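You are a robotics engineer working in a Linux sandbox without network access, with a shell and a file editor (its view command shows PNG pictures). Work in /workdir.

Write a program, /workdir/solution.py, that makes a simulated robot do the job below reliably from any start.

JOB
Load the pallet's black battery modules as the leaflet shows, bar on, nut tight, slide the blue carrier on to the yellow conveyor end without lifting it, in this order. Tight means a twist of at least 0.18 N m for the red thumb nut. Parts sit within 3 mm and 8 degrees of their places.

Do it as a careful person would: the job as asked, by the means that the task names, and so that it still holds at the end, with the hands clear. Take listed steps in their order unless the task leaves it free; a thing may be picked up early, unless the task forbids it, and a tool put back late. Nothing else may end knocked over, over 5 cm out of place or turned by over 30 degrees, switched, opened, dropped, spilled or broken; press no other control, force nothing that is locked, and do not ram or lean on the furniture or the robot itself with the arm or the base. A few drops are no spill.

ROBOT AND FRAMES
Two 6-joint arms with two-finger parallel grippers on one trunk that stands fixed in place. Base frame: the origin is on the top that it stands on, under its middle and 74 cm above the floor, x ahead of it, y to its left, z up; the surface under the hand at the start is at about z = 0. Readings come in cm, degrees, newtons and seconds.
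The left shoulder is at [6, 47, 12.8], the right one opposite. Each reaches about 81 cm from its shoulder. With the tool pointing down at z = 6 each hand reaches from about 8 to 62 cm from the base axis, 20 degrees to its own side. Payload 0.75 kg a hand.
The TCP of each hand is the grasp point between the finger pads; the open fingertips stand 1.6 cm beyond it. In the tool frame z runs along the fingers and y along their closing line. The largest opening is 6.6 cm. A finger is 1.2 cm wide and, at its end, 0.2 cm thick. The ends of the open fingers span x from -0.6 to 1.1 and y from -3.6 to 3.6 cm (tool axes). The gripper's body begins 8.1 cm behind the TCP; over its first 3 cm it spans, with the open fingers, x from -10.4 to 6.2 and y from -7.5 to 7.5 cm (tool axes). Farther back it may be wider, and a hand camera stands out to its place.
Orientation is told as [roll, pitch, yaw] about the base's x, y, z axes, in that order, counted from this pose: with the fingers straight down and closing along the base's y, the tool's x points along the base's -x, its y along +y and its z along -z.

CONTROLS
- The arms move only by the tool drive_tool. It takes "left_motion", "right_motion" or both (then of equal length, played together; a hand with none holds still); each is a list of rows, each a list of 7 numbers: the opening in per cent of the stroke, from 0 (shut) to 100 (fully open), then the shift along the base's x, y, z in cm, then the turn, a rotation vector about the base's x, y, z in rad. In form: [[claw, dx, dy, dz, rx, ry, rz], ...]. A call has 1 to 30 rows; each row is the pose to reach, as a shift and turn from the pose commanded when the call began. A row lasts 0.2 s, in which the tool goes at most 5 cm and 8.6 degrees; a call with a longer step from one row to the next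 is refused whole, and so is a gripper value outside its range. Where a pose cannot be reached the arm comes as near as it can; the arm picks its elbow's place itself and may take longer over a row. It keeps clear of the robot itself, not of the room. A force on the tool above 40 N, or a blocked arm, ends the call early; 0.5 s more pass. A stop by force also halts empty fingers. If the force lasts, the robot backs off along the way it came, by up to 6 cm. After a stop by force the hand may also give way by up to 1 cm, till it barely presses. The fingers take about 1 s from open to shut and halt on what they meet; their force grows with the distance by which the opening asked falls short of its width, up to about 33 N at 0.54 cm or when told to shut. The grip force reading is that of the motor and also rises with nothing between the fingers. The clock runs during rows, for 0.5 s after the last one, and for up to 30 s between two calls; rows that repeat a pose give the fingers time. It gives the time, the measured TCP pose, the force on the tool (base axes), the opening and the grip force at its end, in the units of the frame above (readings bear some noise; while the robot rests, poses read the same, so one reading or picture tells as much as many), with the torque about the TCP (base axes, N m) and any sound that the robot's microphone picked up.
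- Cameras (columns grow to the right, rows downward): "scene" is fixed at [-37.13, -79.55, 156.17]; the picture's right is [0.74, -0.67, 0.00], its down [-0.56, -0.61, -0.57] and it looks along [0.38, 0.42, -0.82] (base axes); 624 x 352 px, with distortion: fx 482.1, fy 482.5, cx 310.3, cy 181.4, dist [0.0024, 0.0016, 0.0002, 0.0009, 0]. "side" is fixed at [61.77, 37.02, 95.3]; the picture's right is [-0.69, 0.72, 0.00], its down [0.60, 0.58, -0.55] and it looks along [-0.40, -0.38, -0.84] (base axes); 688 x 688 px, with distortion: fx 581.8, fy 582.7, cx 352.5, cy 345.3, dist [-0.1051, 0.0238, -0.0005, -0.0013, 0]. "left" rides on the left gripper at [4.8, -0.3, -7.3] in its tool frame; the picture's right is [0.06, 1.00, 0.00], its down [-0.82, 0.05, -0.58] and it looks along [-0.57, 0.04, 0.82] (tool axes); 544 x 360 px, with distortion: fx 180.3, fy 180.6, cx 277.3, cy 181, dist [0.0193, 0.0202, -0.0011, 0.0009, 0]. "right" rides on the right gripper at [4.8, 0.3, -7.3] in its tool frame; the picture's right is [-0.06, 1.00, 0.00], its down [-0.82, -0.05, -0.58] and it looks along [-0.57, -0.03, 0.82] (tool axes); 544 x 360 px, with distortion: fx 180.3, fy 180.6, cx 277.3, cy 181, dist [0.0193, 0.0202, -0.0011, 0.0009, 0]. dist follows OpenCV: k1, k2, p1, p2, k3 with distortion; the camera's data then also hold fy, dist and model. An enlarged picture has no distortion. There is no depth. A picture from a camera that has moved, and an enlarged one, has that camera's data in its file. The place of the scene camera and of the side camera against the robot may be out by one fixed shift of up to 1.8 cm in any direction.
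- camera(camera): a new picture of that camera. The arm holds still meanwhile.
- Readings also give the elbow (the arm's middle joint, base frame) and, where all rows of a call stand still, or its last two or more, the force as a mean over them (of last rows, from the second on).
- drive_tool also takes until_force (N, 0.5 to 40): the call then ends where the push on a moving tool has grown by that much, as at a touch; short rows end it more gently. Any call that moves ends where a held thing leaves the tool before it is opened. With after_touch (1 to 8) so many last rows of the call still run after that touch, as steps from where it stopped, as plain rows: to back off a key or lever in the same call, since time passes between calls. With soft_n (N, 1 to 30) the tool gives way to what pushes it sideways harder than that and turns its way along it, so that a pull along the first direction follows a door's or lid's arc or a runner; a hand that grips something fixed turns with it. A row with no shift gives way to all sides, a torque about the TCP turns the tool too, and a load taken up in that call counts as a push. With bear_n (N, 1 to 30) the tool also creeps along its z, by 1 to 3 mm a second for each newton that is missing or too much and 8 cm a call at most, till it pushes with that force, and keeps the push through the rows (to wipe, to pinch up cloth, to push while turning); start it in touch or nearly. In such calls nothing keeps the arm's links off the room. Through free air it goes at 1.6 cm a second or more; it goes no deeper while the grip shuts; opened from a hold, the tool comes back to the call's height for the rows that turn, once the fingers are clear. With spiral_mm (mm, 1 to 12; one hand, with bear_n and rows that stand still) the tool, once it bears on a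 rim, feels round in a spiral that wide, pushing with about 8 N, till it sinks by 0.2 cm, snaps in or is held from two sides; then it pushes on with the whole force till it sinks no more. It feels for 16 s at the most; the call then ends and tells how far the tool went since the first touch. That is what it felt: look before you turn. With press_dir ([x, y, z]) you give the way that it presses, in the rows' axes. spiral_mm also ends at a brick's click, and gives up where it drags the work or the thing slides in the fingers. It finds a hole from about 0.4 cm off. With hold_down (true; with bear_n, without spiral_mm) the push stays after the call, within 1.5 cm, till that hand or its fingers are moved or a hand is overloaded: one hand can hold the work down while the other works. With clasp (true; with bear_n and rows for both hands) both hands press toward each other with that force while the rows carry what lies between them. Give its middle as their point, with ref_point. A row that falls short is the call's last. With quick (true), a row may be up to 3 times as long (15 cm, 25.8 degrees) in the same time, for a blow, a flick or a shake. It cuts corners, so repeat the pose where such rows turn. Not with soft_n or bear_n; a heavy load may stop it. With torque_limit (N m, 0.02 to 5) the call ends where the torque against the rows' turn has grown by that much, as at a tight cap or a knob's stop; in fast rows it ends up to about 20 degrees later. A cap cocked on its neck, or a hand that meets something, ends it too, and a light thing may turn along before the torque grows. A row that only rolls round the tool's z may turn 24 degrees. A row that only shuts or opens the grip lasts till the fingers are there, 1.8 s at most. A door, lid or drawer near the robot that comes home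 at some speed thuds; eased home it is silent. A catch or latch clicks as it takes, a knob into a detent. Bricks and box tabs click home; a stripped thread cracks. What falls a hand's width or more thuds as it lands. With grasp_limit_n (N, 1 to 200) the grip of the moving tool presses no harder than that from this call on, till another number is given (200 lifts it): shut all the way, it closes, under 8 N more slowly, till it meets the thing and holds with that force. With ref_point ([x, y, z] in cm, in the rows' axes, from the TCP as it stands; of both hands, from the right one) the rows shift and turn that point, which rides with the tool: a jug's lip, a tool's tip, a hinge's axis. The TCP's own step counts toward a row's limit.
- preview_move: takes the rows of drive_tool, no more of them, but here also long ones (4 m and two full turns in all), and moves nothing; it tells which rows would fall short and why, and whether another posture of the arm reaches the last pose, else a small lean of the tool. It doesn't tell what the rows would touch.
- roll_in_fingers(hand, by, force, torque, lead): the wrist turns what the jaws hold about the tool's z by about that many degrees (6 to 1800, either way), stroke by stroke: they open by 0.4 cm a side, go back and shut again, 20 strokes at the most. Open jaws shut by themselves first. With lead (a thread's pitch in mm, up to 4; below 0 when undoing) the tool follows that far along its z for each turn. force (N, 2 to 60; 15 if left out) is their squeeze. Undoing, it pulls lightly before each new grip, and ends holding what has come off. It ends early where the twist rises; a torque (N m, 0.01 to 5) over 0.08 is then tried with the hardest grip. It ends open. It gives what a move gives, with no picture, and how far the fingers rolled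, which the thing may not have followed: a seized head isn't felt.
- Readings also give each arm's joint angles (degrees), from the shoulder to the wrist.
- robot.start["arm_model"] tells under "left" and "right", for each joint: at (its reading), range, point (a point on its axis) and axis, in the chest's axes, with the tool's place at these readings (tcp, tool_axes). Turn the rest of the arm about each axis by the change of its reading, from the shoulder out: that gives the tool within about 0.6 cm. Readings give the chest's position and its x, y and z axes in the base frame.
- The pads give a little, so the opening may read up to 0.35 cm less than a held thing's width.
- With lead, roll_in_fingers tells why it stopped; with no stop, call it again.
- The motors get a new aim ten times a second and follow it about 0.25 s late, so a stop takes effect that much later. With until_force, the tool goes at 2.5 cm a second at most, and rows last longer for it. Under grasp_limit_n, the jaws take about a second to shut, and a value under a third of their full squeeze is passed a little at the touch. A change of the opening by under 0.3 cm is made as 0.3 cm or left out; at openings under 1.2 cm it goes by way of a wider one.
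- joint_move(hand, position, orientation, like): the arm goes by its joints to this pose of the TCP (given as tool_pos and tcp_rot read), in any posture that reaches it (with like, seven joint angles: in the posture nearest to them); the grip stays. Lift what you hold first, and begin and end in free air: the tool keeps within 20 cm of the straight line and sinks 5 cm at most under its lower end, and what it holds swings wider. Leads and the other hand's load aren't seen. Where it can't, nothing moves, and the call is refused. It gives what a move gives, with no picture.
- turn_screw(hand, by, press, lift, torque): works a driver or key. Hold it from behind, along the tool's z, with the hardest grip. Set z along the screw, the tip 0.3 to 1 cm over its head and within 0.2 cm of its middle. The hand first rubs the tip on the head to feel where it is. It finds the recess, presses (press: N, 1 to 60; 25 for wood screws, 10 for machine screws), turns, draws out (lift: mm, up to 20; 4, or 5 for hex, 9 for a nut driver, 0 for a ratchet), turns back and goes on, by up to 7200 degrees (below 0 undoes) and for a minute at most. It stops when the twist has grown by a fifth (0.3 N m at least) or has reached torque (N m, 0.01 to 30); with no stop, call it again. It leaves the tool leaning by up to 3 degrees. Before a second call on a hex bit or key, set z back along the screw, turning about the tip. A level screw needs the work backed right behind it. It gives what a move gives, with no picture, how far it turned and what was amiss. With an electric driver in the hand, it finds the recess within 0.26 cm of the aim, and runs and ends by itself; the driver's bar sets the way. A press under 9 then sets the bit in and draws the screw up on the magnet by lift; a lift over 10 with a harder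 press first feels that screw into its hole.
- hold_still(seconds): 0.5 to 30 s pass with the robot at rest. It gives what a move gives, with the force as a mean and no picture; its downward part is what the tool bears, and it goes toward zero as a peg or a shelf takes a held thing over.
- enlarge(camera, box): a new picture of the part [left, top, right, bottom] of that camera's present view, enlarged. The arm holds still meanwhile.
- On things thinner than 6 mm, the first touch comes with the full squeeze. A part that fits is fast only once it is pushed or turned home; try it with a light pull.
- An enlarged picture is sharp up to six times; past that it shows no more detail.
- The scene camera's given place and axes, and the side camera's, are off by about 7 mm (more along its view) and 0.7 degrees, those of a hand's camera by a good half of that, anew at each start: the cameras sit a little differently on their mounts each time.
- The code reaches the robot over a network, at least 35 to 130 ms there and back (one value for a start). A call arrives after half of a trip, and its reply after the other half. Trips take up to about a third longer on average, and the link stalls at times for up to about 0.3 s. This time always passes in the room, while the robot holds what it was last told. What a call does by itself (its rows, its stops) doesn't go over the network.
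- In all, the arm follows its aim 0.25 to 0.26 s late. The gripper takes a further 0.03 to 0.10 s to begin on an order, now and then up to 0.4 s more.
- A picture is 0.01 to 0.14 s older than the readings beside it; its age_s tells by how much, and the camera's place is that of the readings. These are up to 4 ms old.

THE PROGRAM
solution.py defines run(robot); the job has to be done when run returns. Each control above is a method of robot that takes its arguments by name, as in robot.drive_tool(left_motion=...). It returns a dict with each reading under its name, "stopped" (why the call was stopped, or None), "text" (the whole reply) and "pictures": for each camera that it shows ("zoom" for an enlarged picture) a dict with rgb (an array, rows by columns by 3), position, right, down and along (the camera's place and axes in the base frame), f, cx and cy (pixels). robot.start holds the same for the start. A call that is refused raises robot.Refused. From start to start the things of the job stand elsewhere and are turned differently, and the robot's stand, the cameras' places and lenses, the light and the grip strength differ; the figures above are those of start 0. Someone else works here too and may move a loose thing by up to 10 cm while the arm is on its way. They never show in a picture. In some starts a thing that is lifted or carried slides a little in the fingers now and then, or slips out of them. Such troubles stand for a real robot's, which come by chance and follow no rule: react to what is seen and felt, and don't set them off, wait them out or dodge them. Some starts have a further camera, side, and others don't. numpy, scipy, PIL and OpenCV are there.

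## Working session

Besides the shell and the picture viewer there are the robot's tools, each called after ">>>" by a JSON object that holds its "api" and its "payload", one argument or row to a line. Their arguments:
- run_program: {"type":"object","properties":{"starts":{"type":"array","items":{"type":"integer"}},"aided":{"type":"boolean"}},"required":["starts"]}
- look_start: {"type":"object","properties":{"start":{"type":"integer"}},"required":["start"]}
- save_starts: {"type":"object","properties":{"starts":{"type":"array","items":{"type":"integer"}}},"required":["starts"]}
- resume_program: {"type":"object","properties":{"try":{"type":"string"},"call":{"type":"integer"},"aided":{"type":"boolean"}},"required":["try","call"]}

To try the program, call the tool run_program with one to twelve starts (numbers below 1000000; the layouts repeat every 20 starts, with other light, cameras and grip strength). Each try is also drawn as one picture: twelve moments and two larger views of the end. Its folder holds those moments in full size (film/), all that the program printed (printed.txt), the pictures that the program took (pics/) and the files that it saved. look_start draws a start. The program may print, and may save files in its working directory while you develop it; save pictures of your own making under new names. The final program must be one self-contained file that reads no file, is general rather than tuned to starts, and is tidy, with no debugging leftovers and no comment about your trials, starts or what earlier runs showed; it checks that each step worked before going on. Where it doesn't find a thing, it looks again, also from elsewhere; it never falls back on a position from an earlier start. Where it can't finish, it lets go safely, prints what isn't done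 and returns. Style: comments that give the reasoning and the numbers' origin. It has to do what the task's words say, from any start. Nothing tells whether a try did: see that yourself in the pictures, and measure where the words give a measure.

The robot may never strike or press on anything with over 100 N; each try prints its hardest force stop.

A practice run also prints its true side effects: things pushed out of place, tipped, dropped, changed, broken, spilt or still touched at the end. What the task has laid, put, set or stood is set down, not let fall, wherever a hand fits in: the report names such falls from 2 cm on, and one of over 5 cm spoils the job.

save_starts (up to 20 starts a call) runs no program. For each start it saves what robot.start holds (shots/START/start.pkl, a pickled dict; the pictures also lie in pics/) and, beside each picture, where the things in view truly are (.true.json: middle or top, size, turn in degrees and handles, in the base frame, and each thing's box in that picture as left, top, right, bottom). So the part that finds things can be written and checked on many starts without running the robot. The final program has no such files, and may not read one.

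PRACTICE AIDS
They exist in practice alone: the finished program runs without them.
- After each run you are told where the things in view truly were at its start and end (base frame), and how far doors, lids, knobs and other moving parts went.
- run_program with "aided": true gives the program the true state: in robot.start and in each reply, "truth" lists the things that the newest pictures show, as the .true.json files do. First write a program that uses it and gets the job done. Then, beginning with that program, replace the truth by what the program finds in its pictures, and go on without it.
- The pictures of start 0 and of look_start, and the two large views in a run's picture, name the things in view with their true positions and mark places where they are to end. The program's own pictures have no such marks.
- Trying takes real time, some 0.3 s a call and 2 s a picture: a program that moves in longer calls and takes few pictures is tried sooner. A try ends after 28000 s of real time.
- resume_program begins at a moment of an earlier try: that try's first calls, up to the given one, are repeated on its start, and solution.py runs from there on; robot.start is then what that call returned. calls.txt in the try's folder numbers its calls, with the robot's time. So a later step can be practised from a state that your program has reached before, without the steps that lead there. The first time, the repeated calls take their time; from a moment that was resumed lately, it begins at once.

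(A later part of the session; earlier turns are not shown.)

>>> {"api": "run_program", "payload": {
  "starts": [40,42,43,44,45,46,47,48,50,55,57,59],
  "aided": true
}}

```text
start 40: the program ran to its end; ended at 551 s after 339 calls; force stops 0; side effects: none; picture: runs/014_start40/film.png
truly, at the start (base frame, cm): compact battery module middle [40.2, 34.3, 8.3], turned -109.0 degrees; compact battery module middle [40.0, 27.5, 8.3], turned -60.0 degrees; compact battery module middle [39.5, 20.8, 8.3], turned -128.0 degrees; compact battery module middle [39.2, 14.0, 8.3], turned -95.0 degrees; compact battery module middle [31.2, 34.6, 8.3], turned -78.0 degrees; compact battery module middle [30.9, 27.8, 8.3], turned -87.0 degrees; compact battery module middle [30.8, 21.1, 8.3], turned -109.0 degrees; compact battery module middle [30.6, 14.2, 8.3], turned -119.0 degrees; hold-down bar middle [42.7, -28.5, 5.5], turned -83.0 degrees; red thumb nut middle [44.7, -44.9, 5.7], turned -83.0 degrees; blue carrier middle [27.5, -10.2, 10.4], turned -90.0 degrees; shallow cardboard tray middle [35.3, 24.3, 5.0], turned -92.0 degrees; conveyor roller middle [27.5, -24.3, 3.0], turned to 0.0 degrees (shut 0.0, open 360.0); quarter pallet middle [35.3, 24.3, 1.8], turned -92.0 degrees; conveyor roller middle [27.5, -29.3, 3.0], turned to 0.0 degrees (shut 0.0, open 360.0); conveyor roller middle [27.5, -34.4, 3.0], turned to 0.0 degrees (shut 0.0, open 360.0)
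truly, at the end (base frame, cm): compact battery module middle [23.3, -33.7, 9.7], turned -91.0 degrees; compact battery module middle [23.4, -47.0, 9.7], turned -89.0 degrees; compact battery module middle [31.3, -33.8, 9.7], turned -89.0 degrees; compact battery module middle [31.4, -46.9, 9.7], turned -91.0 degrees; compact battery module middle [23.3, -40.4, 9.7], turned -90.0 degrees; compact battery module middle [23.3, -53.5, 9.7], turned -89.0 degrees; compact battery module middle [31.4, -40.2, 9.7], turned -90.0 degrees; compact battery module middle [31.4, -53.5, 9.7], turned -90.0 degrees; hold-down bar middle [27.4, -43.7, 14.5], turned -90.0 degrees; red thumb nut middle [27.4, -43.6, 15.7], turned -125.0 degrees; blue carrier middle [27.4, -43.6, 10.4], turned -90.0 degrees; conveyor roller middle [27.5, -39.4, 3.0], turned to 792.3 degrees (shut 0.0, open 360.0); conveyor roller middle [27.5, -44.5, 3.0], turned to 561.8 degrees (shut 0.0, open 360.0); conveyor roller middle [27.5, -34.4, 3.0], turned to 1024.1 degrees (shut 0.0, open 360.0); conveyor roller middle [27.5, -49.5, 3.0], turned to 330.2 degrees (shut 0.0, open 360.0); conveyor roller middle [27.5, -29.3, 3.0], turned to 1204.0 degrees (shut 0.0, open 360.0)
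truly, parts that move: conveyor roller turns from 0 (shut) to 360 (open) degrees: 0 at the start, 0 to 35.1 on the way, 34.1 at the end; conveyor roller turns from 0 (shut) to 360 (open) degrees: 0 at the start, 0 to 1204 on the way, 1204 at the end; conveyor roller turns from 0 (shut) to 360 (open) degrees: 0 at the start, 0 to 1024.1 on the way, 1024.1 at the end; conveyor roller turns from 0 (shut) to 360 (open) degrees: 0 at the start, 0 to 792.3 on the way, 792.3 at the end; conveyor roller turns from 0 (shut) to 360 (open) degrees: 0 at the start, 0 to 561.9 on the way, 561.8 at the end; conveyor roller turns from 0 (shut) to 360 (open) degrees: 0 at the start, 0 to 330.2 on the way, 330.2 at the end; conveyor roller turns from 0 (shut) to 360 (open) degrees: -0 at the start, -0 to 19.2 on the way, 19.2 at the end; conveyor roller turns from 0 (shut) to 360 (open) degrees: 14.1 at the start, -9 to 14.1 on the way, -5 at the end
Calibrated on 10 pictures, with a misfit of 0.8 sigma.
The nut is down on the bar, and tight with 0.30 N m.
The carrier stands on the yellow end, against the stop.

start 42: the program ran to its end; ended at 693 s after 410 calls; force stops 0; side effects: none; picture: runs/014_start42/film.png
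truly, at the start (base frame, cm): compact battery module middle [25.6, 31.1, 8.3], turned -96.0 degrees; compact battery module middle [27.0, 24.4, 8.3], turned -47.0 degrees; compact battery module middle [28.0, 17.8, 8.3], turned -115.0 degrees; compact battery module middle [29.3, 11.0, 8.3], turned -82.0 degrees; compact battery module middle [16.8, 29.3, 8.3], turned -65.0 degrees; compact battery module middle [18.0, 22.6, 8.3], turned -74.0 degrees; compact battery module middle [19.5, 16.1, 8.3], turned -96.0 degrees; compact battery module middle [20.8, 9.3, 8.3], turned -106.0 degrees; hold-down bar middle [49.8, -35.8, 5.5], turned -97.0 degrees; red thumb nut middle [47.6, -52.2, 5.7], turned -97.0 degrees; blue carrier middle [32.5, -15.2, 10.4], turned -90.0 degrees; shallow cardboard tray middle [23.2, 20.2, 5.0], turned -79.0 degrees; conveyor roller middle [32.5, -29.3, 3.0], turned to 0.0 degrees (shut 0.0, open 360.0); quarter pallet middle [23.2, 20.2, 1.8], turned -79.0 degrees; conveyor roller middle [32.5, -34.3, 3.0], turned to 0.0 degrees (shut 0.0, open 360.0); conveyor roller middle [32.5, -39.4, 3.0], turned to 0.0 degrees (shut 0.0, open 360.0)
truly, at the end (base frame, cm): compact battery module middle [28.6, -38.7, 9.7], turned -90.0 degrees; compact battery module middle [28.7, -51.8, 9.7], turned -89.0 degrees; compact battery module middle [36.7, -45.2, 9.7], turned -89.0 degrees; compact battery module middle [36.6, -58.5, 9.7], turned -90.0 degrees; compact battery module middle [28.6, -45.2, 9.7], turned -90.0 degrees; compact battery module middle [28.7, -58.5, 9.7], turned -90.0 degrees; compact battery module middle [36.7, -38.7, 9.7], turned -91.0 degrees; compact battery module middle [36.6, -51.8, 9.7], turned -90.0 degrees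; hold-down bar middle [32.7, -48.6, 14.5], turned -91.0 degrees; red thumb nut middle [32.6, -48.6, 15.7], turned -160.0 degrees; blue carrier middle [32.6, -48.6, 10.4], turned -90.0 degrees; conveyor roller middle [32.5, -39.4, 3.0], turned to 1016.1 degrees (shut 0.0, open 360.0); conveyor roller middle [32.5, -44.4, 3.0], turned to 793.3 degrees (shut 0.0, open 360.0); conveyor roller middle [32.5, -34.3, 3.0], turned to 1190.9 degrees (shut 0.0, open 360.0); conveyor roller middle [32.5, -49.5, 3.0], turned to 565.1 degrees (shut 0.0, open 360.0); conveyor roller middle [32.5, -29.3, 3.0], turned to 1206.2 degrees (shut 0.0, open 360.0)
truly, parts that move: conveyor roller turns from 0 (shut) to 360 (open) degrees: 0 at the start, 0 to 1206.2 on the way, 1206.2 at the end; conveyor roller turns from 0 (shut) to 360 (open) degrees: 0 at the start, 0 to 1190.9 on the way, 1190.9 at the end; conveyor roller turns from 0 (shut) to 360 (open) degrees: 0 at the start, 0 to 1016.1 on the way, 1016.1 at the end; conveyor roller turns from 0 (shut) to 360 (open) degrees: 0 at the start, 0 to 793.4 on the way, 793.3 at the end; conveyor roller turns from 0 (shut) to 360 (open) degrees: 0 at the start, 0 to 565.2 on the way, 565.1 at the end; conveyor roller turns from 0 (shut) to 360 (open) degrees: -0 at the start, -9.2 to 2.4 on the way, 2.4 at the end; conveyor roller turns from 0 (shut) to 360 (open) degrees: -0 at the start, -2.4 to 9.2 on the way, 9.2 at the end; conveyor roller turns from 0 (shut) to 360 (open) degrees: -0 at the start, -2.8 to 8.8 on the way, 8.8 at the end
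Calibrated on 10 pictures, with a misfit of 0.8 sigma.
The nut is down on the bar, and tight with 0.28 N m.
The carrier stands on the yellow end, against the stop.

start 43: the simulator could not run this start; take another

start 44: the program ran to its end; ended at 627 s after 379 calls; force stops 0; side effects: none; picture: runs/014_start44/film.png
truly, at the start (base frame, cm): compact battery module middle [23.0, 31.3, 8.3], turned -84.0 degrees; compact battery module middle [25.7, 25.1, 8.3], turned -36.0 degrees; compact battery module middle [28.0, 18.7, 8.3], turned -103.0 degrees; compact battery module middle [30.6, 12.4, 8.3], turned -71.0 degrees; compact battery module middle [14.7, 27.8, 8.3], turned -53.0 degrees; compact battery module middle [17.2, 21.5, 8.3], turned -63.0 degrees; compact battery module middle [20.0, 15.4, 8.3], turned -85.0 degrees; compact battery module middle [22.6, 9.0, 8.3], turned -95.0 degrees; hold-down bar middle [48.4, -36.6, 5.5], turned -93.0 degrees; red thumb nut middle [47.4, -53.0, 5.7], turned -93.0 degrees; blue carrier middle [32.5, -15.2, 10.4], turned -90.0 degrees; shallow cardboard tray middle [22.8, 20.2, 5.0], turned -67.0 degrees; conveyor roller middle [32.5, -29.3, 3.0], turned to 0.0 degrees (shut 0.0, open 360.0); quarter pallet middle [22.8, 20.2, 1.8], turned -67.0 degrees; conveyor roller middle [32.5, -34.3, 3.0], turned to 0.0 degrees (shut 0.0, open 360.0); conveyor roller middle [32.5, -39.4, 3.0], turned to 0.0 degrees (shut 0.0, open 360.0)
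truly, at the end (base frame, cm): compact battery module middle [28.6, -38.6, 9.7], turned -90.0 degrees; compact battery module middle [28.6, -51.8, 9.7], turned -90.0 degrees; compact battery module middle [36.6, -45.2, 9.7], turned -90.0 degrees; compact battery module middle [36.5, -51.8, 9.7], turned -89.0 degrees; compact battery module middle [28.6, -45.2, 9.7], turned -89.0 degrees; compact battery module middle [28.6, -58.4, 9.7], turned -90.0 degrees; compact battery module middle [36.6, -38.7, 9.7], turned -90.0 degrees; compact battery module middle [36.5, -58.5, 9.7], turned -90.0 degrees; hold-down bar middle [32.5, -48.6, 14.5], turned -90.0 degrees; red thumb nut middle [32.6, -48.6, 15.7], turned 162.0 degrees; blue carrier middle [32.6, -48.6, 10.4], turned -90.0 degrees; conveyor roller middle [32.5, -39.4, 3.0], turned to 1021.9 degrees (shut 0.0, open 360.0); conveyor roller middle [32.5, -44.4, 3.0], turned to 790.4 degrees (shut 0.0, open 360.0); conveyor roller middle [32.5, -34.3, 3.0], turned to 1207.8 degrees (shut 0.0, open 360.0); conveyor roller middle [32.5, -49.5, 3.0], turned to 562.3 degrees (shut 0.0, open 360.0); conveyor roller middle [32.5, -29.3, 3.0], turned to 1208.3 degrees (shut 0.0, open 360.0)
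truly, parts that move: conveyor roller turns from 0 (shut) to 360 (open) degrees: 0 at the start, 0 to 1208.3 on the way, 1208.3 at the end; conveyor roller turns from 0 (shut) to 360 (open) degrees: 0 at the start, 0 to 1207.8 on the way, 1207.8 at the end; conveyor roller turns from 0 (shut) to 360 (open) degrees: 0 at the start, 0 to 1021.9 on the way, 1021.9 at the end; conveyor roller turns from 0 (shut) to 360 (open) degrees: 0 at the start, 0 to 790.5 on the way, 790.4 at the end; conveyor roller turns from 0 (shut) to 360 (open) degrees: 0 at the start, 0 to 562.4 on the way, 562.3 at the end; conveyor roller turns from 0 (shut) to 360 (open) degrees: -0 at the start, -5.3 to 0.3 on the way, -1.1 at the end; conveyor roller turns from 0 (shut) to 360 (open) degrees: -0 at the start, -9.1 to -0 on the way, -9.1 at the end; conveyor roller turns from 0 (shut) to 360 (open) degrees: -0 at the start, -5.1 to -0 on the way, -1 at the end
Calibrated on 10 pictures, with a misfit of 0.7 sigma.
The nut is down on the bar, and tight with 0.28 N m.
The carrier stands on the yellow end, against the stop.

start 45: the program ran to its end; ended at 627 s after 371 calls; force stops 0; side effects: none; picture: runs/014_start45/film.png
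truly, at the start (base frame, cm): compact battery module middle [23.7, 28.6, 8.3], turned -96.0 degrees; compact battery module middle [25.0, 21.9, 8.3], turned -48.0 degrees; compact battery module middle [26.0, 15.3, 8.3], turned -115.0 degrees; compact battery module middle [27.1, 8.5, 8.3], turned -83.0 degrees; compact battery module middle [14.9, 26.9, 8.3], turned -65.0 degrees; compact battery module middle [16.0, 20.2, 8.3], turned -75.0 degrees; compact battery module middle [17.4, 13.7, 8.3], turned -97.0 degrees; compact battery module middle [18.7, 6.9, 8.3], turned -107.0 degrees; hold-down bar middle [48.4, -31.0, 5.5], turned -80.0 degrees; red thumb nut middle [51.3, -47.2, 5.7], turned -80.0 degrees; blue carrier middle [32.5, -15.2, 10.4], turned -90.0 degrees; shallow cardboard tray middle [21.1, 17.8, 5.0], turned -79.0 degrees; conveyor roller middle [32.5, -29.3, 3.0], turned to 0.0 degrees (shut 0.0, open 360.0); quarter pallet middle [21.1, 17.8, 1.8], turned -79.0 degrees; conveyor roller middle [32.5, -34.3, 3.0], turned to 0.0 degrees (shut 0.0, open 360.0); conveyor roller middle [32.5, -39.4, 3.0], turned to 0.0 degrees (shut 0.0, open 360.0)
truly, at the end (base frame, cm): compact battery module middle [28.5, -45.4, 9.7], turned -91.0 degrees; compact battery module middle [28.6, -51.9, 9.7], turned -90.0 degrees; compact battery module middle [36.6, -45.3, 9.7], turned -90.0 degrees; compact battery module middle [36.5, -58.6, 9.7], turned -90.0 degrees; compact battery module middle [28.5, -38.7, 9.7], turned -90.0 degrees; compact battery module middle [28.6, -58.5, 9.7], turned -89.0 degrees; compact battery module middle [36.6, -38.7, 9.7], turned -90.0 degrees; compact battery module middle [36.6, -51.9, 9.7], turned -90.0 degrees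; hold-down bar middle [32.6, -48.7, 14.5], turned -90.0 degrees; red thumb nut middle [32.5, -48.6, 15.7], turned -115.0 degrees; blue carrier middle [32.5, -48.6, 10.4], turned -90.0 degrees; conveyor roller middle [32.5, -39.4, 3.0], turned to 1021.2 degrees (shut 0.0, open 360.0); conveyor roller middle [32.5, -44.4, 3.0], turned to 787.6 degrees (shut 0.0, open 360.0); conveyor roller middle [32.5, -34.3, 3.0], turned to 1201.7 degrees (shut 0.0, open 360.0); conveyor roller middle [32.5, -49.5, 3.0], turned to 561.1 degrees (shut 0.0, open 360.0); conveyor roller middle [32.5, -29.3, 3.0], turned to 1179.9 degrees (shut 0.0, open 360.0)
truly, parts that move: conveyor roller turns from 0 (shut) to 360 (open) degrees: 0 at the start, 0 to 1179.9 on the way, 1179.9 at the end; conveyor roller turns from 0 (shut) to 360 (open) degrees: 0 at the start, 0 to 1201.7 on the way, 1201.7 at the end; conveyor roller turns from 0 (shut) to 360 (open) degrees: 0 at the start, 0 to 1021.2 on the way, 1021.2 at the end; conveyor roller turns from 0 (shut) to 360 (open) degrees: 0 at the start, 0 to 787.6 on the way, 787.6 at the end; conveyor roller turns from 0 (shut) to 360 (open) degrees: 0 at the start, 0 to 561.2 on the way, 561.1 at the end; conveyor roller turns from 0 (shut) to 360 (open) degrees: -0 at the start, -9.3 to -0 on the way, -9.3 at the end; conveyor roller turns from 0 (shut) to 360 (open) degrees: -0 at the start, -7.1 to -0 on the way, -4.2 at the end; conveyor roller turns from 0 (shut) to 360 (open) degrees: -0 at the start, -0.1 to -0 on the way, -0.1 at the end
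Calibrated on 10 pictures, with a misfit of 1.1 sigma.
The module: it slipped out of the fingers.
The nut is down on the bar, and tight with 0.28 N m.
The carrier stands on the yellow end, against the stop.

start 46: the program ran to its end; ended at 334 s after 224 calls; force stops 1, the hardest at 40 N; side effects: none; picture: runs/014_start46/film.png
truly, at the start (base frame, cm): compact battery module middle [37.7, 46.6, 8.3], turned -110.0 degrees; compact battery module middle [37.4, 39.8, 8.3], turned -62.0 degrees; compact battery module middle [36.7, 33.1, 8.3], turned -129.0 degrees; compact battery module middle [36.2, 26.3, 8.3], turned -97.0 degrees; compact battery module middle [28.7, 47.1, 8.3], turned -79.0 degrees; compact battery module middle [28.2, 40.3, 8.3], turned -89.0 degrees; compact battery module middle [28.0, 33.6, 8.3], turned -111.0 degrees; compact battery module middle [27.6, 26.7, 8.3], turned -121.0 degrees; hold-down bar middle [48.6, -13.5, 5.5], turned -99.0 degrees; red thumb nut middle [46.1, -29.8, 5.7], turned -99.0 degrees; blue carrier middle [32.5, 4.8, 10.4], turned -90.0 degrees; shallow cardboard tray middle [32.6, 36.7, 5.0], turned -93.0 degrees; quarter pallet middle [32.6, 36.7, 1.8], turned -93.0 degrees; conveyor roller middle [32.5, -39.6, 3.0], turned to 0.0 degrees (shut 0.0, open 360.0); conveyor roller middle [32.5, -34.5, 3.0], turned to 0.0 degrees (shut 0.0, open 360.0); conveyor roller middle [32.5, -29.5, 3.0], turned to 0.0 degrees (shut 0.0, open 360.0)
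truly, at the end (base frame, cm): compact battery module middle [31.1, 12.4, 9.3], turned -105.0 degrees; compact battery module middle [30.1, -0.2, 9.9], turned -89.0 degrees; compact battery module middle [38.6, 6.8, 9.3], turned -91.0 degrees; compact battery module middle [38.4, -7.0, 9.2], turned -98.0 degrees; compact battery module middle [30.1, 6.5, 9.9], turned -91.0 degrees; compact battery module middle [8.8, -15.4, 2.3], turned -5.0 degrees; compact battery module middle [47.2, 14.7, 4.3], turned -46.0 degrees; compact battery module middle [38.6, 0.2, 9.3], turned -91.0 degrees; hold-down bar middle [48.6, -13.4, 5.5], turned -98.0 degrees; red thumb nut middle [46.1, -29.8, 5.7], turned -99.0 degrees; blue carrier middle [32.4, 3.3, 10.4], turned -90.0 degrees; shallow cardboard tray middle [32.6, 36.7, 5.0], turned -93.0 degrees; conveyor roller middle [32.5, -39.6, 3.0], turned to 0.0 degrees (shut 0.0, open 360.0); conveyor roller middle [32.5, -34.5, 3.0], turned to 0.0 degrees (shut 0.0, open 360.0); quarter pallet middle [32.6, 36.7, 1.8], turned -93.0 degrees; conveyor roller middle [32.5, -29.5, 3.0], turned to 0.0 degrees (shut 0.0, open 360.0)
truly, parts that move: conveyor roller turns from 0 (shut) to 360 (open) degrees: 0 at the start, 0 to 0 on the way, 0 at the end; conveyor roller turns from 0 (shut) to 360 (open) degrees: 0 at the start, 0 to 0 on the way, 0 at the end; conveyor roller turns from 0 (shut) to 360 (open) degrees: 0 at the start, 0 to 0 on the way, 0 at the end; conveyor roller turns from 0 (shut) to 360 (open) degrees: 0 at the start, 0 to 0 on the way, 0 at the end; conveyor roller turns from 0 (shut) to 360 (open) degrees: 0 at the start, 0 to 0 on the way, 0 at the end; conveyor roller turns from 0 (shut) to 360 (open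) degrees: 0 at the start, 0 to 22.4 on the way, 19.8 at the end; conveyor roller turns from 0 (shut) to 360 (open) degrees: 0 at the start, -7.7 to 0 on the way, -7.7 at the end; conveyor roller turns from 0 (shut) to 360 (open) degrees: 14.3 at the start, 12.5 to 25.2 on the way, 25.2 at the end
Calibrated on 10 pictures, with a misfit of 0.9 sigma.
The bar: stopped in row 2 (right hand): the force on the tool passed its limit at 40 N (the readings are from after the stop); the commanded pose is now the measured one.
Stopped: the carrier is no longer to be seen. Not done: putting the bar on, tightening the nut, sliding the carrier.

start 47: the simulator could not run this start; take another

start 48: the program ran to its end; ended at 798 s after 471 calls; force stops 0; side effects: none; picture: runs/014_start48/film.png
truly, at the start (base frame, cm): compact battery module middle [35.4, 30.2, 8.3], turned -121.0 degrees; compact battery module middle [33.9, 23.6, 8.3], turned -72.0 degrees; compact battery module middle [31.9, 17.2, 8.3], turned -140.0 degrees; compact battery module middle [30.2, 10.5, 8.3], turned -108.0 degrees; compact battery module middle [26.7, 32.4, 8.3], turned -90.0 degrees; compact battery module middle [25.0, 25.9, 8.3], turned -99.0 degrees; compact battery module middle [23.5, 19.3, 8.3], turned -121.0 degrees; compact battery module middle [21.8, 12.6, 8.3], turned -132.0 degrees; hold-down bar middle [48.8, -42.1, 5.5], turned -93.0 degrees; red thumb nut middle [48.0, -58.6, 5.7], turned -93.0 degrees; blue carrier middle [32.5, -15.2, 10.4], turned -90.0 degrees; conveyor roller middle [32.5, -29.3, 3.0], turned to 0.0 degrees (shut 0.0, open 360.0); shallow cardboard tray middle [28.6, 21.5, 5.0], turned -104.0 degrees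; quarter pallet middle [28.6, 21.5, 1.8], turned -104.0 degrees; conveyor roller middle [32.5, -34.3, 3.0], turned to 0.0 degrees (shut 0.0, open 360.0); conveyor roller middle [32.5, -39.4, 3.0], turned to 0.0 degrees (shut 0.0, open 360.0)
truly, at the end (base frame, cm): compact battery module middle [28.6, -45.2, 9.7], turned -90.0 degrees; compact battery module middle [28.6, -58.6, 9.7], turned -88.0 degrees; compact battery module middle [36.6, -45.3, 9.7], turned -90.0 degrees; compact battery module middle [36.7, -58.5, 9.7], turned -93.0 degrees; compact battery module middle [28.6, -38.7, 9.7], turned -90.0 degrees; compact battery module middle [28.7, -51.9, 9.7], turned -90.0 degrees; compact battery module middle [36.7, -38.8, 9.7], turned -90.0 degrees; compact battery module middle [36.6, -51.9, 9.7], turned -90.0 degrees; hold-down bar middle [32.7, -48.6, 14.5], turned -90.0 degrees; red thumb nut middle [32.6, -48.6, 15.7], turned 4.0 degrees; blue carrier middle [32.6, -48.6, 10.4], turned -90.0 degrees; conveyor roller middle [32.5, -39.4, 3.0], turned to 1020.3 degrees (shut 0.0, open 360.0); conveyor roller middle [32.5, -44.4, 3.0], turned to 792.2 degrees (shut 0.0, open 360.0); conveyor roller middle [32.5, -34.3, 3.0], turned to 1176.3 degrees (shut 0.0, open 360.0); conveyor roller middle [32.5, -49.5, 3.0], turned to 562.1 degrees (shut 0.0, open 360.0); conveyor roller middle [32.5, -29.3, 3.0], turned to 1203.3 degrees (shut 0.0, open 360.0)
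truly, parts that move: conveyor roller turns from 0 (shut) to 360 (open) degrees: 0 at the start, 0 to 1203.3 on the way, 1203.3 at the end; conveyor roller turns from 0 (shut) to 360 (open) degrees: 0 at the start, 0 to 1176.3 on the way, 1176.3 at the end; conveyor roller turns from 0 (shut) to 360 (open) degrees: 0 at the start, 0 to 1020.4 on the way, 1020.3 at the end; conveyor roller turns from 0 (shut) to 360 (open) degrees: 0 at the start, 0 to 792.3 on the way, 792.2 at the end; conveyor roller turns from 0 (shut) to 360 (open) degrees: 0 at the start, 0 to 562.2 on the way, 562.1 at the end; conveyor roller turns from 0 (shut) to 360 (open) degrees: -0 at the start, -0 to 9.7 on the way, 9.7 at the end; conveyor roller turns from 0 (shut) to 360 (open) degrees: 2.2 at the start, -9.1 to 2.2 on the way, -9.1 at the end; conveyor roller turns from 0 (shut) to 360 (open) degrees: 5.9 at the start, -5.4 to 5.9 on the way, 2.3 at the end
Calibrated on 10 pictures, with a misfit of 0.7 sigma.
The bar: the stud isn't where it was.
The bar: the stud isn't where it was.
The bar: the stud isn't where it was.
The bar: the stud isn't where it was.
The nut is down on the bar, and tight with 0.28 N m.
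The carrier stands on the yellow end, against the stop.

start 50: the program ran to its end; ended at 637 s after 385 calls; force stops 0; side effects: none; picture: runs/014_start50/film.png
truly, at the start (base frame, cm): compact battery module middle [39.1, 49.8, 8.3], turned -111.0 degrees; compact battery module middle [38.7, 43.1, 8.3], turned -62.0 degrees; compact battery module middle [38.0, 36.4, 8.3], turned -130.0 degrees; compact battery module middle [37.4, 29.5, 8.3], turned -97.0 degrees; compact battery module middle [30.2, 50.4, 8.3], turned -80.0 degrees; compact battery module middle [29.6, 43.7, 8.3], turned -89.0 degrees; compact battery module middle [29.3, 36.9, 8.3], turned -111.0 degrees; compact battery module middle [28.8, 30.1, 8.3], turned -121.0 degrees; hold-down bar middle [46.3, -7.7, 5.5], turned -84.0 degrees; red thumb nut middle [48.0, -24.1, 5.7], turned -84.0 degrees; blue carrier middle [32.5, 4.8, 10.4], turned -90.0 degrees; shallow cardboard tray middle [33.9, 40.0, 5.0], turned -94.0 degrees; quarter pallet middle [33.9, 40.0, 1.8], turned -94.0 degrees; conveyor roller middle [32.5, -39.6, 3.0], turned to 0.0 degrees (shut 0.0, open 360.0); conveyor roller middle [32.5, -34.5, 3.0], turned to 0.0 degrees (shut 0.0, open 360.0); conveyor roller middle [32.5, -29.5, 3.0], turned to 0.0 degrees (shut 0.0, open 360.0)
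truly, at the end (base frame, cm): compact battery module middle [28.7, -18.8, 9.7], turned -90.0 degrees; compact battery module middle [28.6, -31.9, 9.7], turned -89.0 degrees; compact battery module middle [36.6, -25.3, 9.7], turned -90.0 degrees; compact battery module middle [36.7, -38.6, 9.7], turned -93.0 degrees; compact battery module middle [28.5, -25.3, 9.7], turned -90.0 degrees; compact battery module middle [28.5, -38.5, 9.7], turned -86.0 degrees; compact battery module middle [36.5, -18.7, 9.7], turned -90.0 degrees; compact battery module middle [36.7, -31.9, 9.7], turned -90.0 degrees; hold-down bar middle [32.6, -28.6, 14.5], turned -90.0 degrees; red thumb nut middle [32.6, -28.6, 15.7], turned -113.0 degrees; blue carrier middle [32.6, -28.6, 10.4], turned -90.0 degrees; shallow cardboard tray middle [33.9, 40.0, 5.0], turned -94.0 degrees; conveyor roller middle [32.5, -39.6, 3.0], turned to 109.9 degrees (shut 0.0, open 360.0); conveyor roller middle [32.5, -34.5, 3.0], turned to 332.4 degrees (shut 0.0, open 360.0); quarter pallet middle [33.9, 40.0, 1.8], turned -94.0 degrees; conveyor roller middle [32.5, -29.5, 3.0], turned to 562.7 degrees (shut 0.0, open 360.0)
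truly, parts that move: conveyor roller turns from 0 (shut) to 360 (open) degrees: 0 at the start, 0 to 109.9 on the way, 109.9 at the end; conveyor roller turns from 0 (shut) to 360 (open) degrees: 0 at the start, 0 to 332.4 on the way, 332.4 at the end; conveyor roller turns from 0 (shut) to 360 (open) degrees: 0 at the start, 0 to 562.8 on the way, 562.7 at the end; conveyor roller turns from 0 (shut) to 360 (open) degrees: 0 at the start, 0 to 792.7 on the way, 792.6 at the end; conveyor roller turns from 0 (shut) to 360 (open) degrees: 0 at the start, 0 to 1023.3 on the way, 1023.2 at the end; conveyor roller turns from 0 (shut) to 360 (open) degrees: 0 at the start, 0 to 71.1 on the way, 58.7 at the end; conveyor roller turns from 0 (shut) to 360 (open) degrees: 0 at the start, 0 to 0 on the way, 0 at the end; conveyor roller turns from 0 (shut) to 360 (open) degrees: -0 at the start, -0 to 74.7 on the way, 74.7 at the end
Calibrated on 10 pictures, with a misfit of 0.8 sigma.
The module: it slipped out of the fingers.
The nut is down on the bar, and tight with 0.28 N m.
Stopped: the carrier doesn't stay at the stop. Not done: sliding the carrier.

start 55: the simulator could not run this start; take another

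start 57: the program ran to its end; ended at 358 s after 236 calls; force stops 0; side effects: none; picture: runs/014_start57/film.png
truly, at the start (base frame, cm): compact battery module middle [26.1, 28.7, 8.3], turned -117.0 degrees; compact battery module middle [25.0, 22.0, 8.3], turned -68.0 degrees; compact battery module middle [23.6, 15.5, 8.3], turned -136.0 degrees; compact battery module middle [22.4, 8.7, 8.3], turned -103.0 degrees; compact battery module middle [17.3, 30.2, 8.3], turned -86.0 degrees; compact battery module middle [16.0, 23.6, 8.3], turned -95.0 degrees; compact battery module middle [15.0, 16.9, 8.3], turned -117.0 degrees; compact battery module middle [13.9, 10.1, 8.3], turned -127.0 degrees; hold-down bar middle [47.4, -29.3, 5.5], turned -86.0 degrees; red thumb nut middle [48.5, -45.8, 5.7], turned -86.0 degrees; blue carrier middle [32.5, -15.2, 10.4], turned -90.0 degrees; shallow cardboard tray middle [20.0, 19.5, 5.0], turned -100.0 degrees; quarter pallet middle [20.0, 19.5, 1.8], turned -100.0 degrees; conveyor roller middle [32.5, -29.3, 3.0], turned to 0.0 degrees (shut 0.0, open 360.0); conveyor roller middle [32.5, -34.3, 3.0], turned to 0.0 degrees (shut 0.0, open 360.0); conveyor roller middle [32.5, -39.4, 3.0], turned to 0.0 degrees (shut 0.0, open 360.0)
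truly, at the end (base frame, cm): compact battery module middle [26.1, 28.8, 8.3], turned -117.0 degrees; compact battery module middle [25.0, 22.1, 8.3], turned -68.0 degrees; compact battery module middle [36.4, -18.3, 9.7], turned -90.0 degrees; compact battery module middle [36.5, -24.9, 9.7], turned -91.0 degrees; compact battery module middle [17.3, 30.3, 8.3], turned -86.0 degrees; compact battery module middle [16.0, 23.6, 8.3], turned -95.0 degrees; compact battery module middle [15.5, 18.9, 8.3], turned -127.0 degrees; compact battery module middle [14.7, -3.6, 4.3], turned -91.0 degrees; hold-down bar middle [47.4, -29.3, 5.5], turned -86.0 degrees; red thumb nut middle [48.5, -45.8, 5.7], turned -86.0 degrees; blue carrier middle [32.5, -15.0, 10.4], turned -90.0 degrees; shallow cardboard tray middle [20.0, 19.5, 5.0], turned -100.0 degrees; quarter pallet middle [20.0, 19.5, 1.8], turned -100.0 degrees; conveyor roller middle [32.5, -29.3, 3.0], turned to 0.0 degrees (shut 0.0, open 360.0); conveyor roller middle [32.5, -34.3, 3.0], turned to 0.0 degrees (shut 0.0, open 360.0)
truly, parts that move: conveyor roller turns from 0 (shut) to 360 (open) degrees: 0 at the start, 0 to 0 on the way, 0 at the end; conveyor roller turns from 0 (shut) to 360 (open) degrees: 0 at the start, 0 to 0 on the way, 0 at the end; conveyor roller turns from 0 (shut) to 360 (open) degrees: 0 at the start, 0 to 0 on the way, 0 at the end; conveyor roller turns from 0 (shut) to 360 (open) degrees: 0 at the start, 0 to 0 on the way, 0 at the end; conveyor roller turns from 0 (shut) to 360 (open) degrees: 0 at the start, 0 to 0 on the way, 0 at the end; conveyor roller turns from 0 (shut) to 360 (open) degrees: -0 at the start, -0 to -0 on the way, -0 at the end; conveyor roller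 turns from 0 (shut) to 360 (open) degrees: -0 at the start, -0 to -0 on the way, -0 at the end; conveyor roller turns from 0 (shut) to 360 (open) degrees: -0 at the start, -0 to -0 on the way, -0 at the end
Calibrated on 10 pictures, with a misfit of 1.4 sigma.
The module: it slipped out of the fingers.
The module: something is in the hand's way.
The module: something is in the hand's way.
The module: something is in the hand's way.
The module: it slipped out of the fingers.
The module: it is no longer where it was.
The module: the fingers missed it.
The module: the fingers missed it.
The module: the fingers missed it.
The module: the fingers missed it.
The module: the fingers missed it.
The module: the fingers missed it.
Stopped: the module couldn't be brought to its place. Not done: loading the modules, putting the bar on, tightening the nut, sliding the carrier.

start 59: the simulator could not run this start; take another
```

```bash
cd /workdir && grep -n "" runs/014_start46/log.txt | tail -62 | cut -c1-260
```

```text
208:[174] see_held module 65/1.00 65/1.00 23/0.32 19/0.30 [28.39 14.2  17.13] h-0.8 t0.2 inhand [ 0.4   0.17 -0.99] d[-0.08  0.25 -0.  ] [ 0.3 -0.5  1. ] | err [-0.31  0.08  0.13] trueyaw -1 tilt 0
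209:[175] move l t=248 to [28.36 13.64 16.16] h-40.4 t0.8 err [ 0.06 -0.11  0.01] 0.3deg F[-2.2  3.8 -2.1] w4.51
210:[176] see_held module 64/1.00 64/1.00 8/0.12 64/1.00 63/0.98 [28.14 13.97 17.2 ] h0.7 t0.1 inhand [ 0.41  0.16 -0.99] d[ 0.01 -0.01 -0.  ] [-0.2  0.2 -0. ] | err [-0.35  0.07  0.1 ] trueyaw 0 tilt 0
211:[176] see_carrier 75/0.84 75/0.84 17/0.19 [32.27  4.08  7.13] h0.4 t0.1| err [-0.23  0.08  0.03] trueyaw 0 tilt 0
212:[177] move l t=249 to [28.39 13.57 15.32] h-40.4 t0.5 err [ 0.04 -0.06 -0.19] 0.3deg F[-0.6  0.6 -0.4] w4.51
213:[178] move l t=251 to [28.39 13.57 12.8 ] h-40.4 t0.5 err [ 0.07 -0.12  0.32] 0.4deg F[-0.9 -1.  15.2] w4.51
214:[179] see_held module 65/1.00 65/1.00 20/0.28 65/1.00 65/1.00 [28.2  13.88 14.13] h0.5 t0.3 inhand [ 0.38  0.16 -0.99] d[-0.02  0.    0.  ] [0.1 0.3 0. ] | err [-0.3   0.06  0.13] trueyaw 0 tilt 0
215:[180] move l t=253 to [28.38 13.51 13.14] h-40.4 t0.1 err [ 0.08 -0.06 -0.01] 0.1deg F[ 0.  -1.4 10.7] w4.51
216:[181] grip l 5.5 -> 5.5 f0.1
217:[182] move l t=256 to [28.39 13.59 16.89] h-40.4 t0.4 err [-0.07  0.02 -0.25] 0.4deg F[-0.1 -0.4 -2.5] w5.5
218:[183] move l t=259 to [26.24  3.72 31.79] h0.4 t18.0 err [ 0.13 -0.05 -0.27] 0.5deg F[-1.9  7.6 -5.1] w6.59
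219:[184] find_again 255/1.00 205/0.89 197/0.85 [32.13  3.96  7.05] h0.4 t0.0| err [-0.37  0.16 -0.05] trueyaw 0 tilt 0
220:[184] check_module 70/0.97 72/1.00 70/0.97 72/1.00 0 True
221:[184] check_module 72/1.00 72/1.00 33/0.46 25/0.35 72/1.00 72/1.00 1 True
222:[184] check_module 72/1.00 72/1.00 26/0.36 72/1.00 72/1.00 2 True
223:[184] check_module 72/1.00 72/1.00 19/0.26 72/1.00 72/1.00 3 True
224:[184] check_module 72/1.00 72/1.00 36/0.50 29/0.40 72/1.00 72/1.00 4 True
225:[184] check_module 72/1.00 72/1.00 33/0.46 31/0.43 72/1.00 72/1.00 5 True
226:[184] check_module 72/1.00 72/1.00 32/0.44 25/0.35 72/1.00 72/1.00 6 True
227:[184] check_module 72/1.00 72/1.00 37/0.51 27/0.38 72/1.00 72/1.00 7 True
228:[185] move l t=263 to [25.02 41.02 27.  ] h-0.0 t0.0 err [-0.15 -0.06  0.16] 0.2deg F[ 2.1 -1.3  0.8] w6.59
229:[186] move r t=265 to [ 33.73 -30.98  32.  ] h30.0 t15.0 err [ 0.15  0.12 -0.28] 0.4deg F[-3.5 -2.4 -2.4] w5.5
230:[188] move r t=268 to [ 37.97 -11.42  31.66] h-9.0 t18.0 err [ 0.09  0.04 -0.27] 0.5deg F[-3.2 -4.6 -3.4] w6.59
231:[189] note bar 43/0.26 41/0.75 41/0.75 5/0.26 60/0.36 40/0.67 40/0.67 60/0.36
232:        [ 48.42 -13.4    6.07] h-8.2 t0.0| err [-0.18  0.1   0.07] trueyaw -9 tilt 0
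233:[190] move r t=274 to [ 48.41 -13.42   9.74] h81.8 t12.0 err [-0.04 -0.16 -0.39] 0.6deg F[1.9 2.  1.9] w5.89
234:[191] note bar 18/0.19 28/0.29 24/0.36 24/0.31 24/0.28 23/0.24 24/0.25 24/0.25
235:        [ 48.33 -13.34   6.08] h-8.2 t0.0| err [-0.27  0.16  0.08] trueyaw -9 tilt 0
236:[192] move r t=277 to [ 48.33 -13.35   6.31] h81.8 t12.0 err [0.11 0.03 0.08] 0.2deg F[1.3 1.5 2.1] w5.89
237:[193] move r t=278 to [ 48.33 -13.35   6.31] h81.8 t12.0 err [-0.09 -0.03 -0.39] 0.3deg F[6.1 4.7 0.6] w5.89
238:[194] move r t=280 to [ 48.33 -13.35   6.31] h81.8 t12.0 err [0.05 0.06 0.09] 0.3deg F[-1.9 -1.7 -2.5] w5.89
239:[195] grip r 4.1 -> 4.96 f22.6
240:[196] move r t=285 to [26.94  6.52 19.61] h90.6 t12.0 err [-0.07 -0.03 -0.03] 0.2deg F[-2.9 -8.7 -5.6] w4.96
241:[197] see_held bar 53/0.71 52/0.70 24/0.50 43/0.58 42/0.57 55/0.76 51/0.70 42/0.54 [26.83  6.59 19.07] h2.6 t7.0 inhand [ 0.   -0.09  0.51] d[-0.11 -0.12  0.21] [ 0.8 -6.9 -2.6] | err [-0.26  0.25 -0.13] trueyaw 0 tilt 0
242:[197] see_stud 22/0.34 29/0.45 14/0.22 12/0.19 20/0.31 False [32.13  3.96  7.05] h0.4 t0.0| err [-0.37  0.16 -0.05] trueyaw 0 tilt 0
243:[198] move r t=288 to [26.81  8.42 19.8 ] h88.1 t5.3 err [-0.72 -2.36 -3.83] 2.2deg F[-0.2 -3.3  0.4] w4.96
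244:[199] see_held bar 77/0.89 71/0.81 33/0.69 40/0.45 38/0.44 72/0.85 63/0.74 26/0.54 [25.9   5.82 15.66] h-2.3 t3.3 inhand [ 0.22 -0.01  0.27] d[ 0.22  0.08 -0.24] [2.6 0.8 2.3] | err [-0.39 -0.01  0.06] trueyaw -3 tilt 4
245:[199] see_stud 29/0.45 31/0.48 11/0.17 12/0.39 8/0.32 True [32.27  3.9   7.05] h0.4 t0.0| err [-0.23  0.1  -0.05] trueyaw 0 tilt 0
246:[200] move r t=290 to [32.28  4.09 19.28] h90.7 t7.0 err [-2.94 -0.39 -2.31] 4.3deg F[-8.7  2.2 -3.9] w4.96
247:[201] move r t=291 to [32.28  4.09 18.48] h90.7 t7.0 err [-2.43 -0.3  -1.18] 2.5deg F[-18.1   1.   12.8] w4.96
248:[202] move r t=293 to [32.28  4.09 18.48] h90.7 t7.0 err [-2.11 -0.27 -1.07] 1.6deg F[-21.7   3.8  23.4] w4.96
249:[203] STOPPED drive_tool stopped in row 2 (right hand): the force on the tool passed its limit at 40 N (the readings are from after the stop); the commanded pose is now the measured one
250:[203] PRINT The bar: stopped in row 2 (right hand): the force on the tool passed its limit at 40 N (the readings are from after the stop); the commanded pose is now the measured one.
251:[204] move r t=295 to [29.09  4.04 19.58] h92.6 t7.8 err [ 0.06 -0.81 -2.02] 2.1deg F[-2.9 -1.8 -0.8] w4.96
252:[205] renew_command r unsure False slack [-0.03  1.   -0.45  0.12  0.2   0.16]
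253:[206] move r t=300 to [ 48.37 -13.15  19.58] h82.0 t7.0 err [-0.06  0.13 -0.19] 0.3deg F[-5.7 -3.1 -3.9] w4.96
254:[207] see_held bar 56/0.80 52/0.73 37/0.77 41/0.58 39/0.55 36/0.51 35/0.50 [ 48.17 -13.21  18.59] h-8.5 t3.9 inhand [ 0.28 -0.06  0.74] d[ 0.06 -0.05  0.47] [-2.7 -3.   0.5] | err [-0.25  0.12  0.19] trueyaw -8 tilt 4
255:[208] move r t=302 to [ 48.32 -13.1    8.33] h82.3 t3.1 err [ 0.01  0.04 -0.64] 0.7deg F[ 1.2  0.6 -0.1] w4.96
256:[209] move r t=303 to [ 48.32 -13.1    6.48] h82.3 t3.1 err [0.12 0.04 0.48] 0.5deg F[3.4 3.5 6.3] w4.96
257:[210] move r t=304 to [ 48.44 -13.06   6.96] h82.7 t3.3 err [ 0.01 -0.   -0.01] 0.2deg F[4.9 3.7 6.3] w4.96
258:[211] grip r 5.9 -> 5.98 f0.0
259:[212] move r t=308 to [ 48.4  -13.11   9.74] h82.7 t3.2 err [ 0.02 -0.08 -0.67] 0.7deg F[ 2.7  1.3 -0.7] w5.98
260:[213] move r t=312 to [ 25.02 -40.98  27.  ] h-0.0 t0.0 err [-0.06 -0.01 -0.13] 0.1deg F[3.8 2.  0.7] w5.98
261:[214] move l t=315 to [26.25  3.55 31.79] h0.4 t18.0 err [ 0.2  -0.2  -0.18] 0.9deg F[-2.7  7.  -4.7] w6.59
262:[216] move l t=319 to [25.02 41.02 27.  ] h-0.0 t0.0 err [-0.08 -0.01 -0.11] 0.3deg F[ 2.3 -2.1  2.2] w6.59
263:[217] move r t=322 to [30.53 -5.95 30.4 ] h0.4 t6.0 err [ 0.07  0.12 -0.35] 0.5deg F[-3.6 -6.6 -4.8] w6.56
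264:[219] move r t=326 to [ 25.02 -40.98  27.  ] h-0.0 t0.0 err [-0.19  0.08  0.02] 0.4deg F[2.9 0.7 1.5] w6.56
265:[220] move l t=328 to [32.56 13.59 29.91] h0.4 t0.0 err [ 0.1   0.   -0.21] 0.8deg F[-3.4  5.1 -3.3] w6.59
266:[221] PRINT Stopped: the carrier is no longer to be seen. Not done: putting the bar on, tightening the nut, sliding the carrier.
267:[222] grip l 6.6 -> 6.59 f0.2
268:[223] move l t=333 to [25.02 41.02 27.  ] h-0.0 t0.0 err [ 0.12 -0.17  0.03] 0.5deg F[ 3.  -1.6  2.4] w6.59
269:[224] grip r 6.6 -> 6.56 f0.1
```

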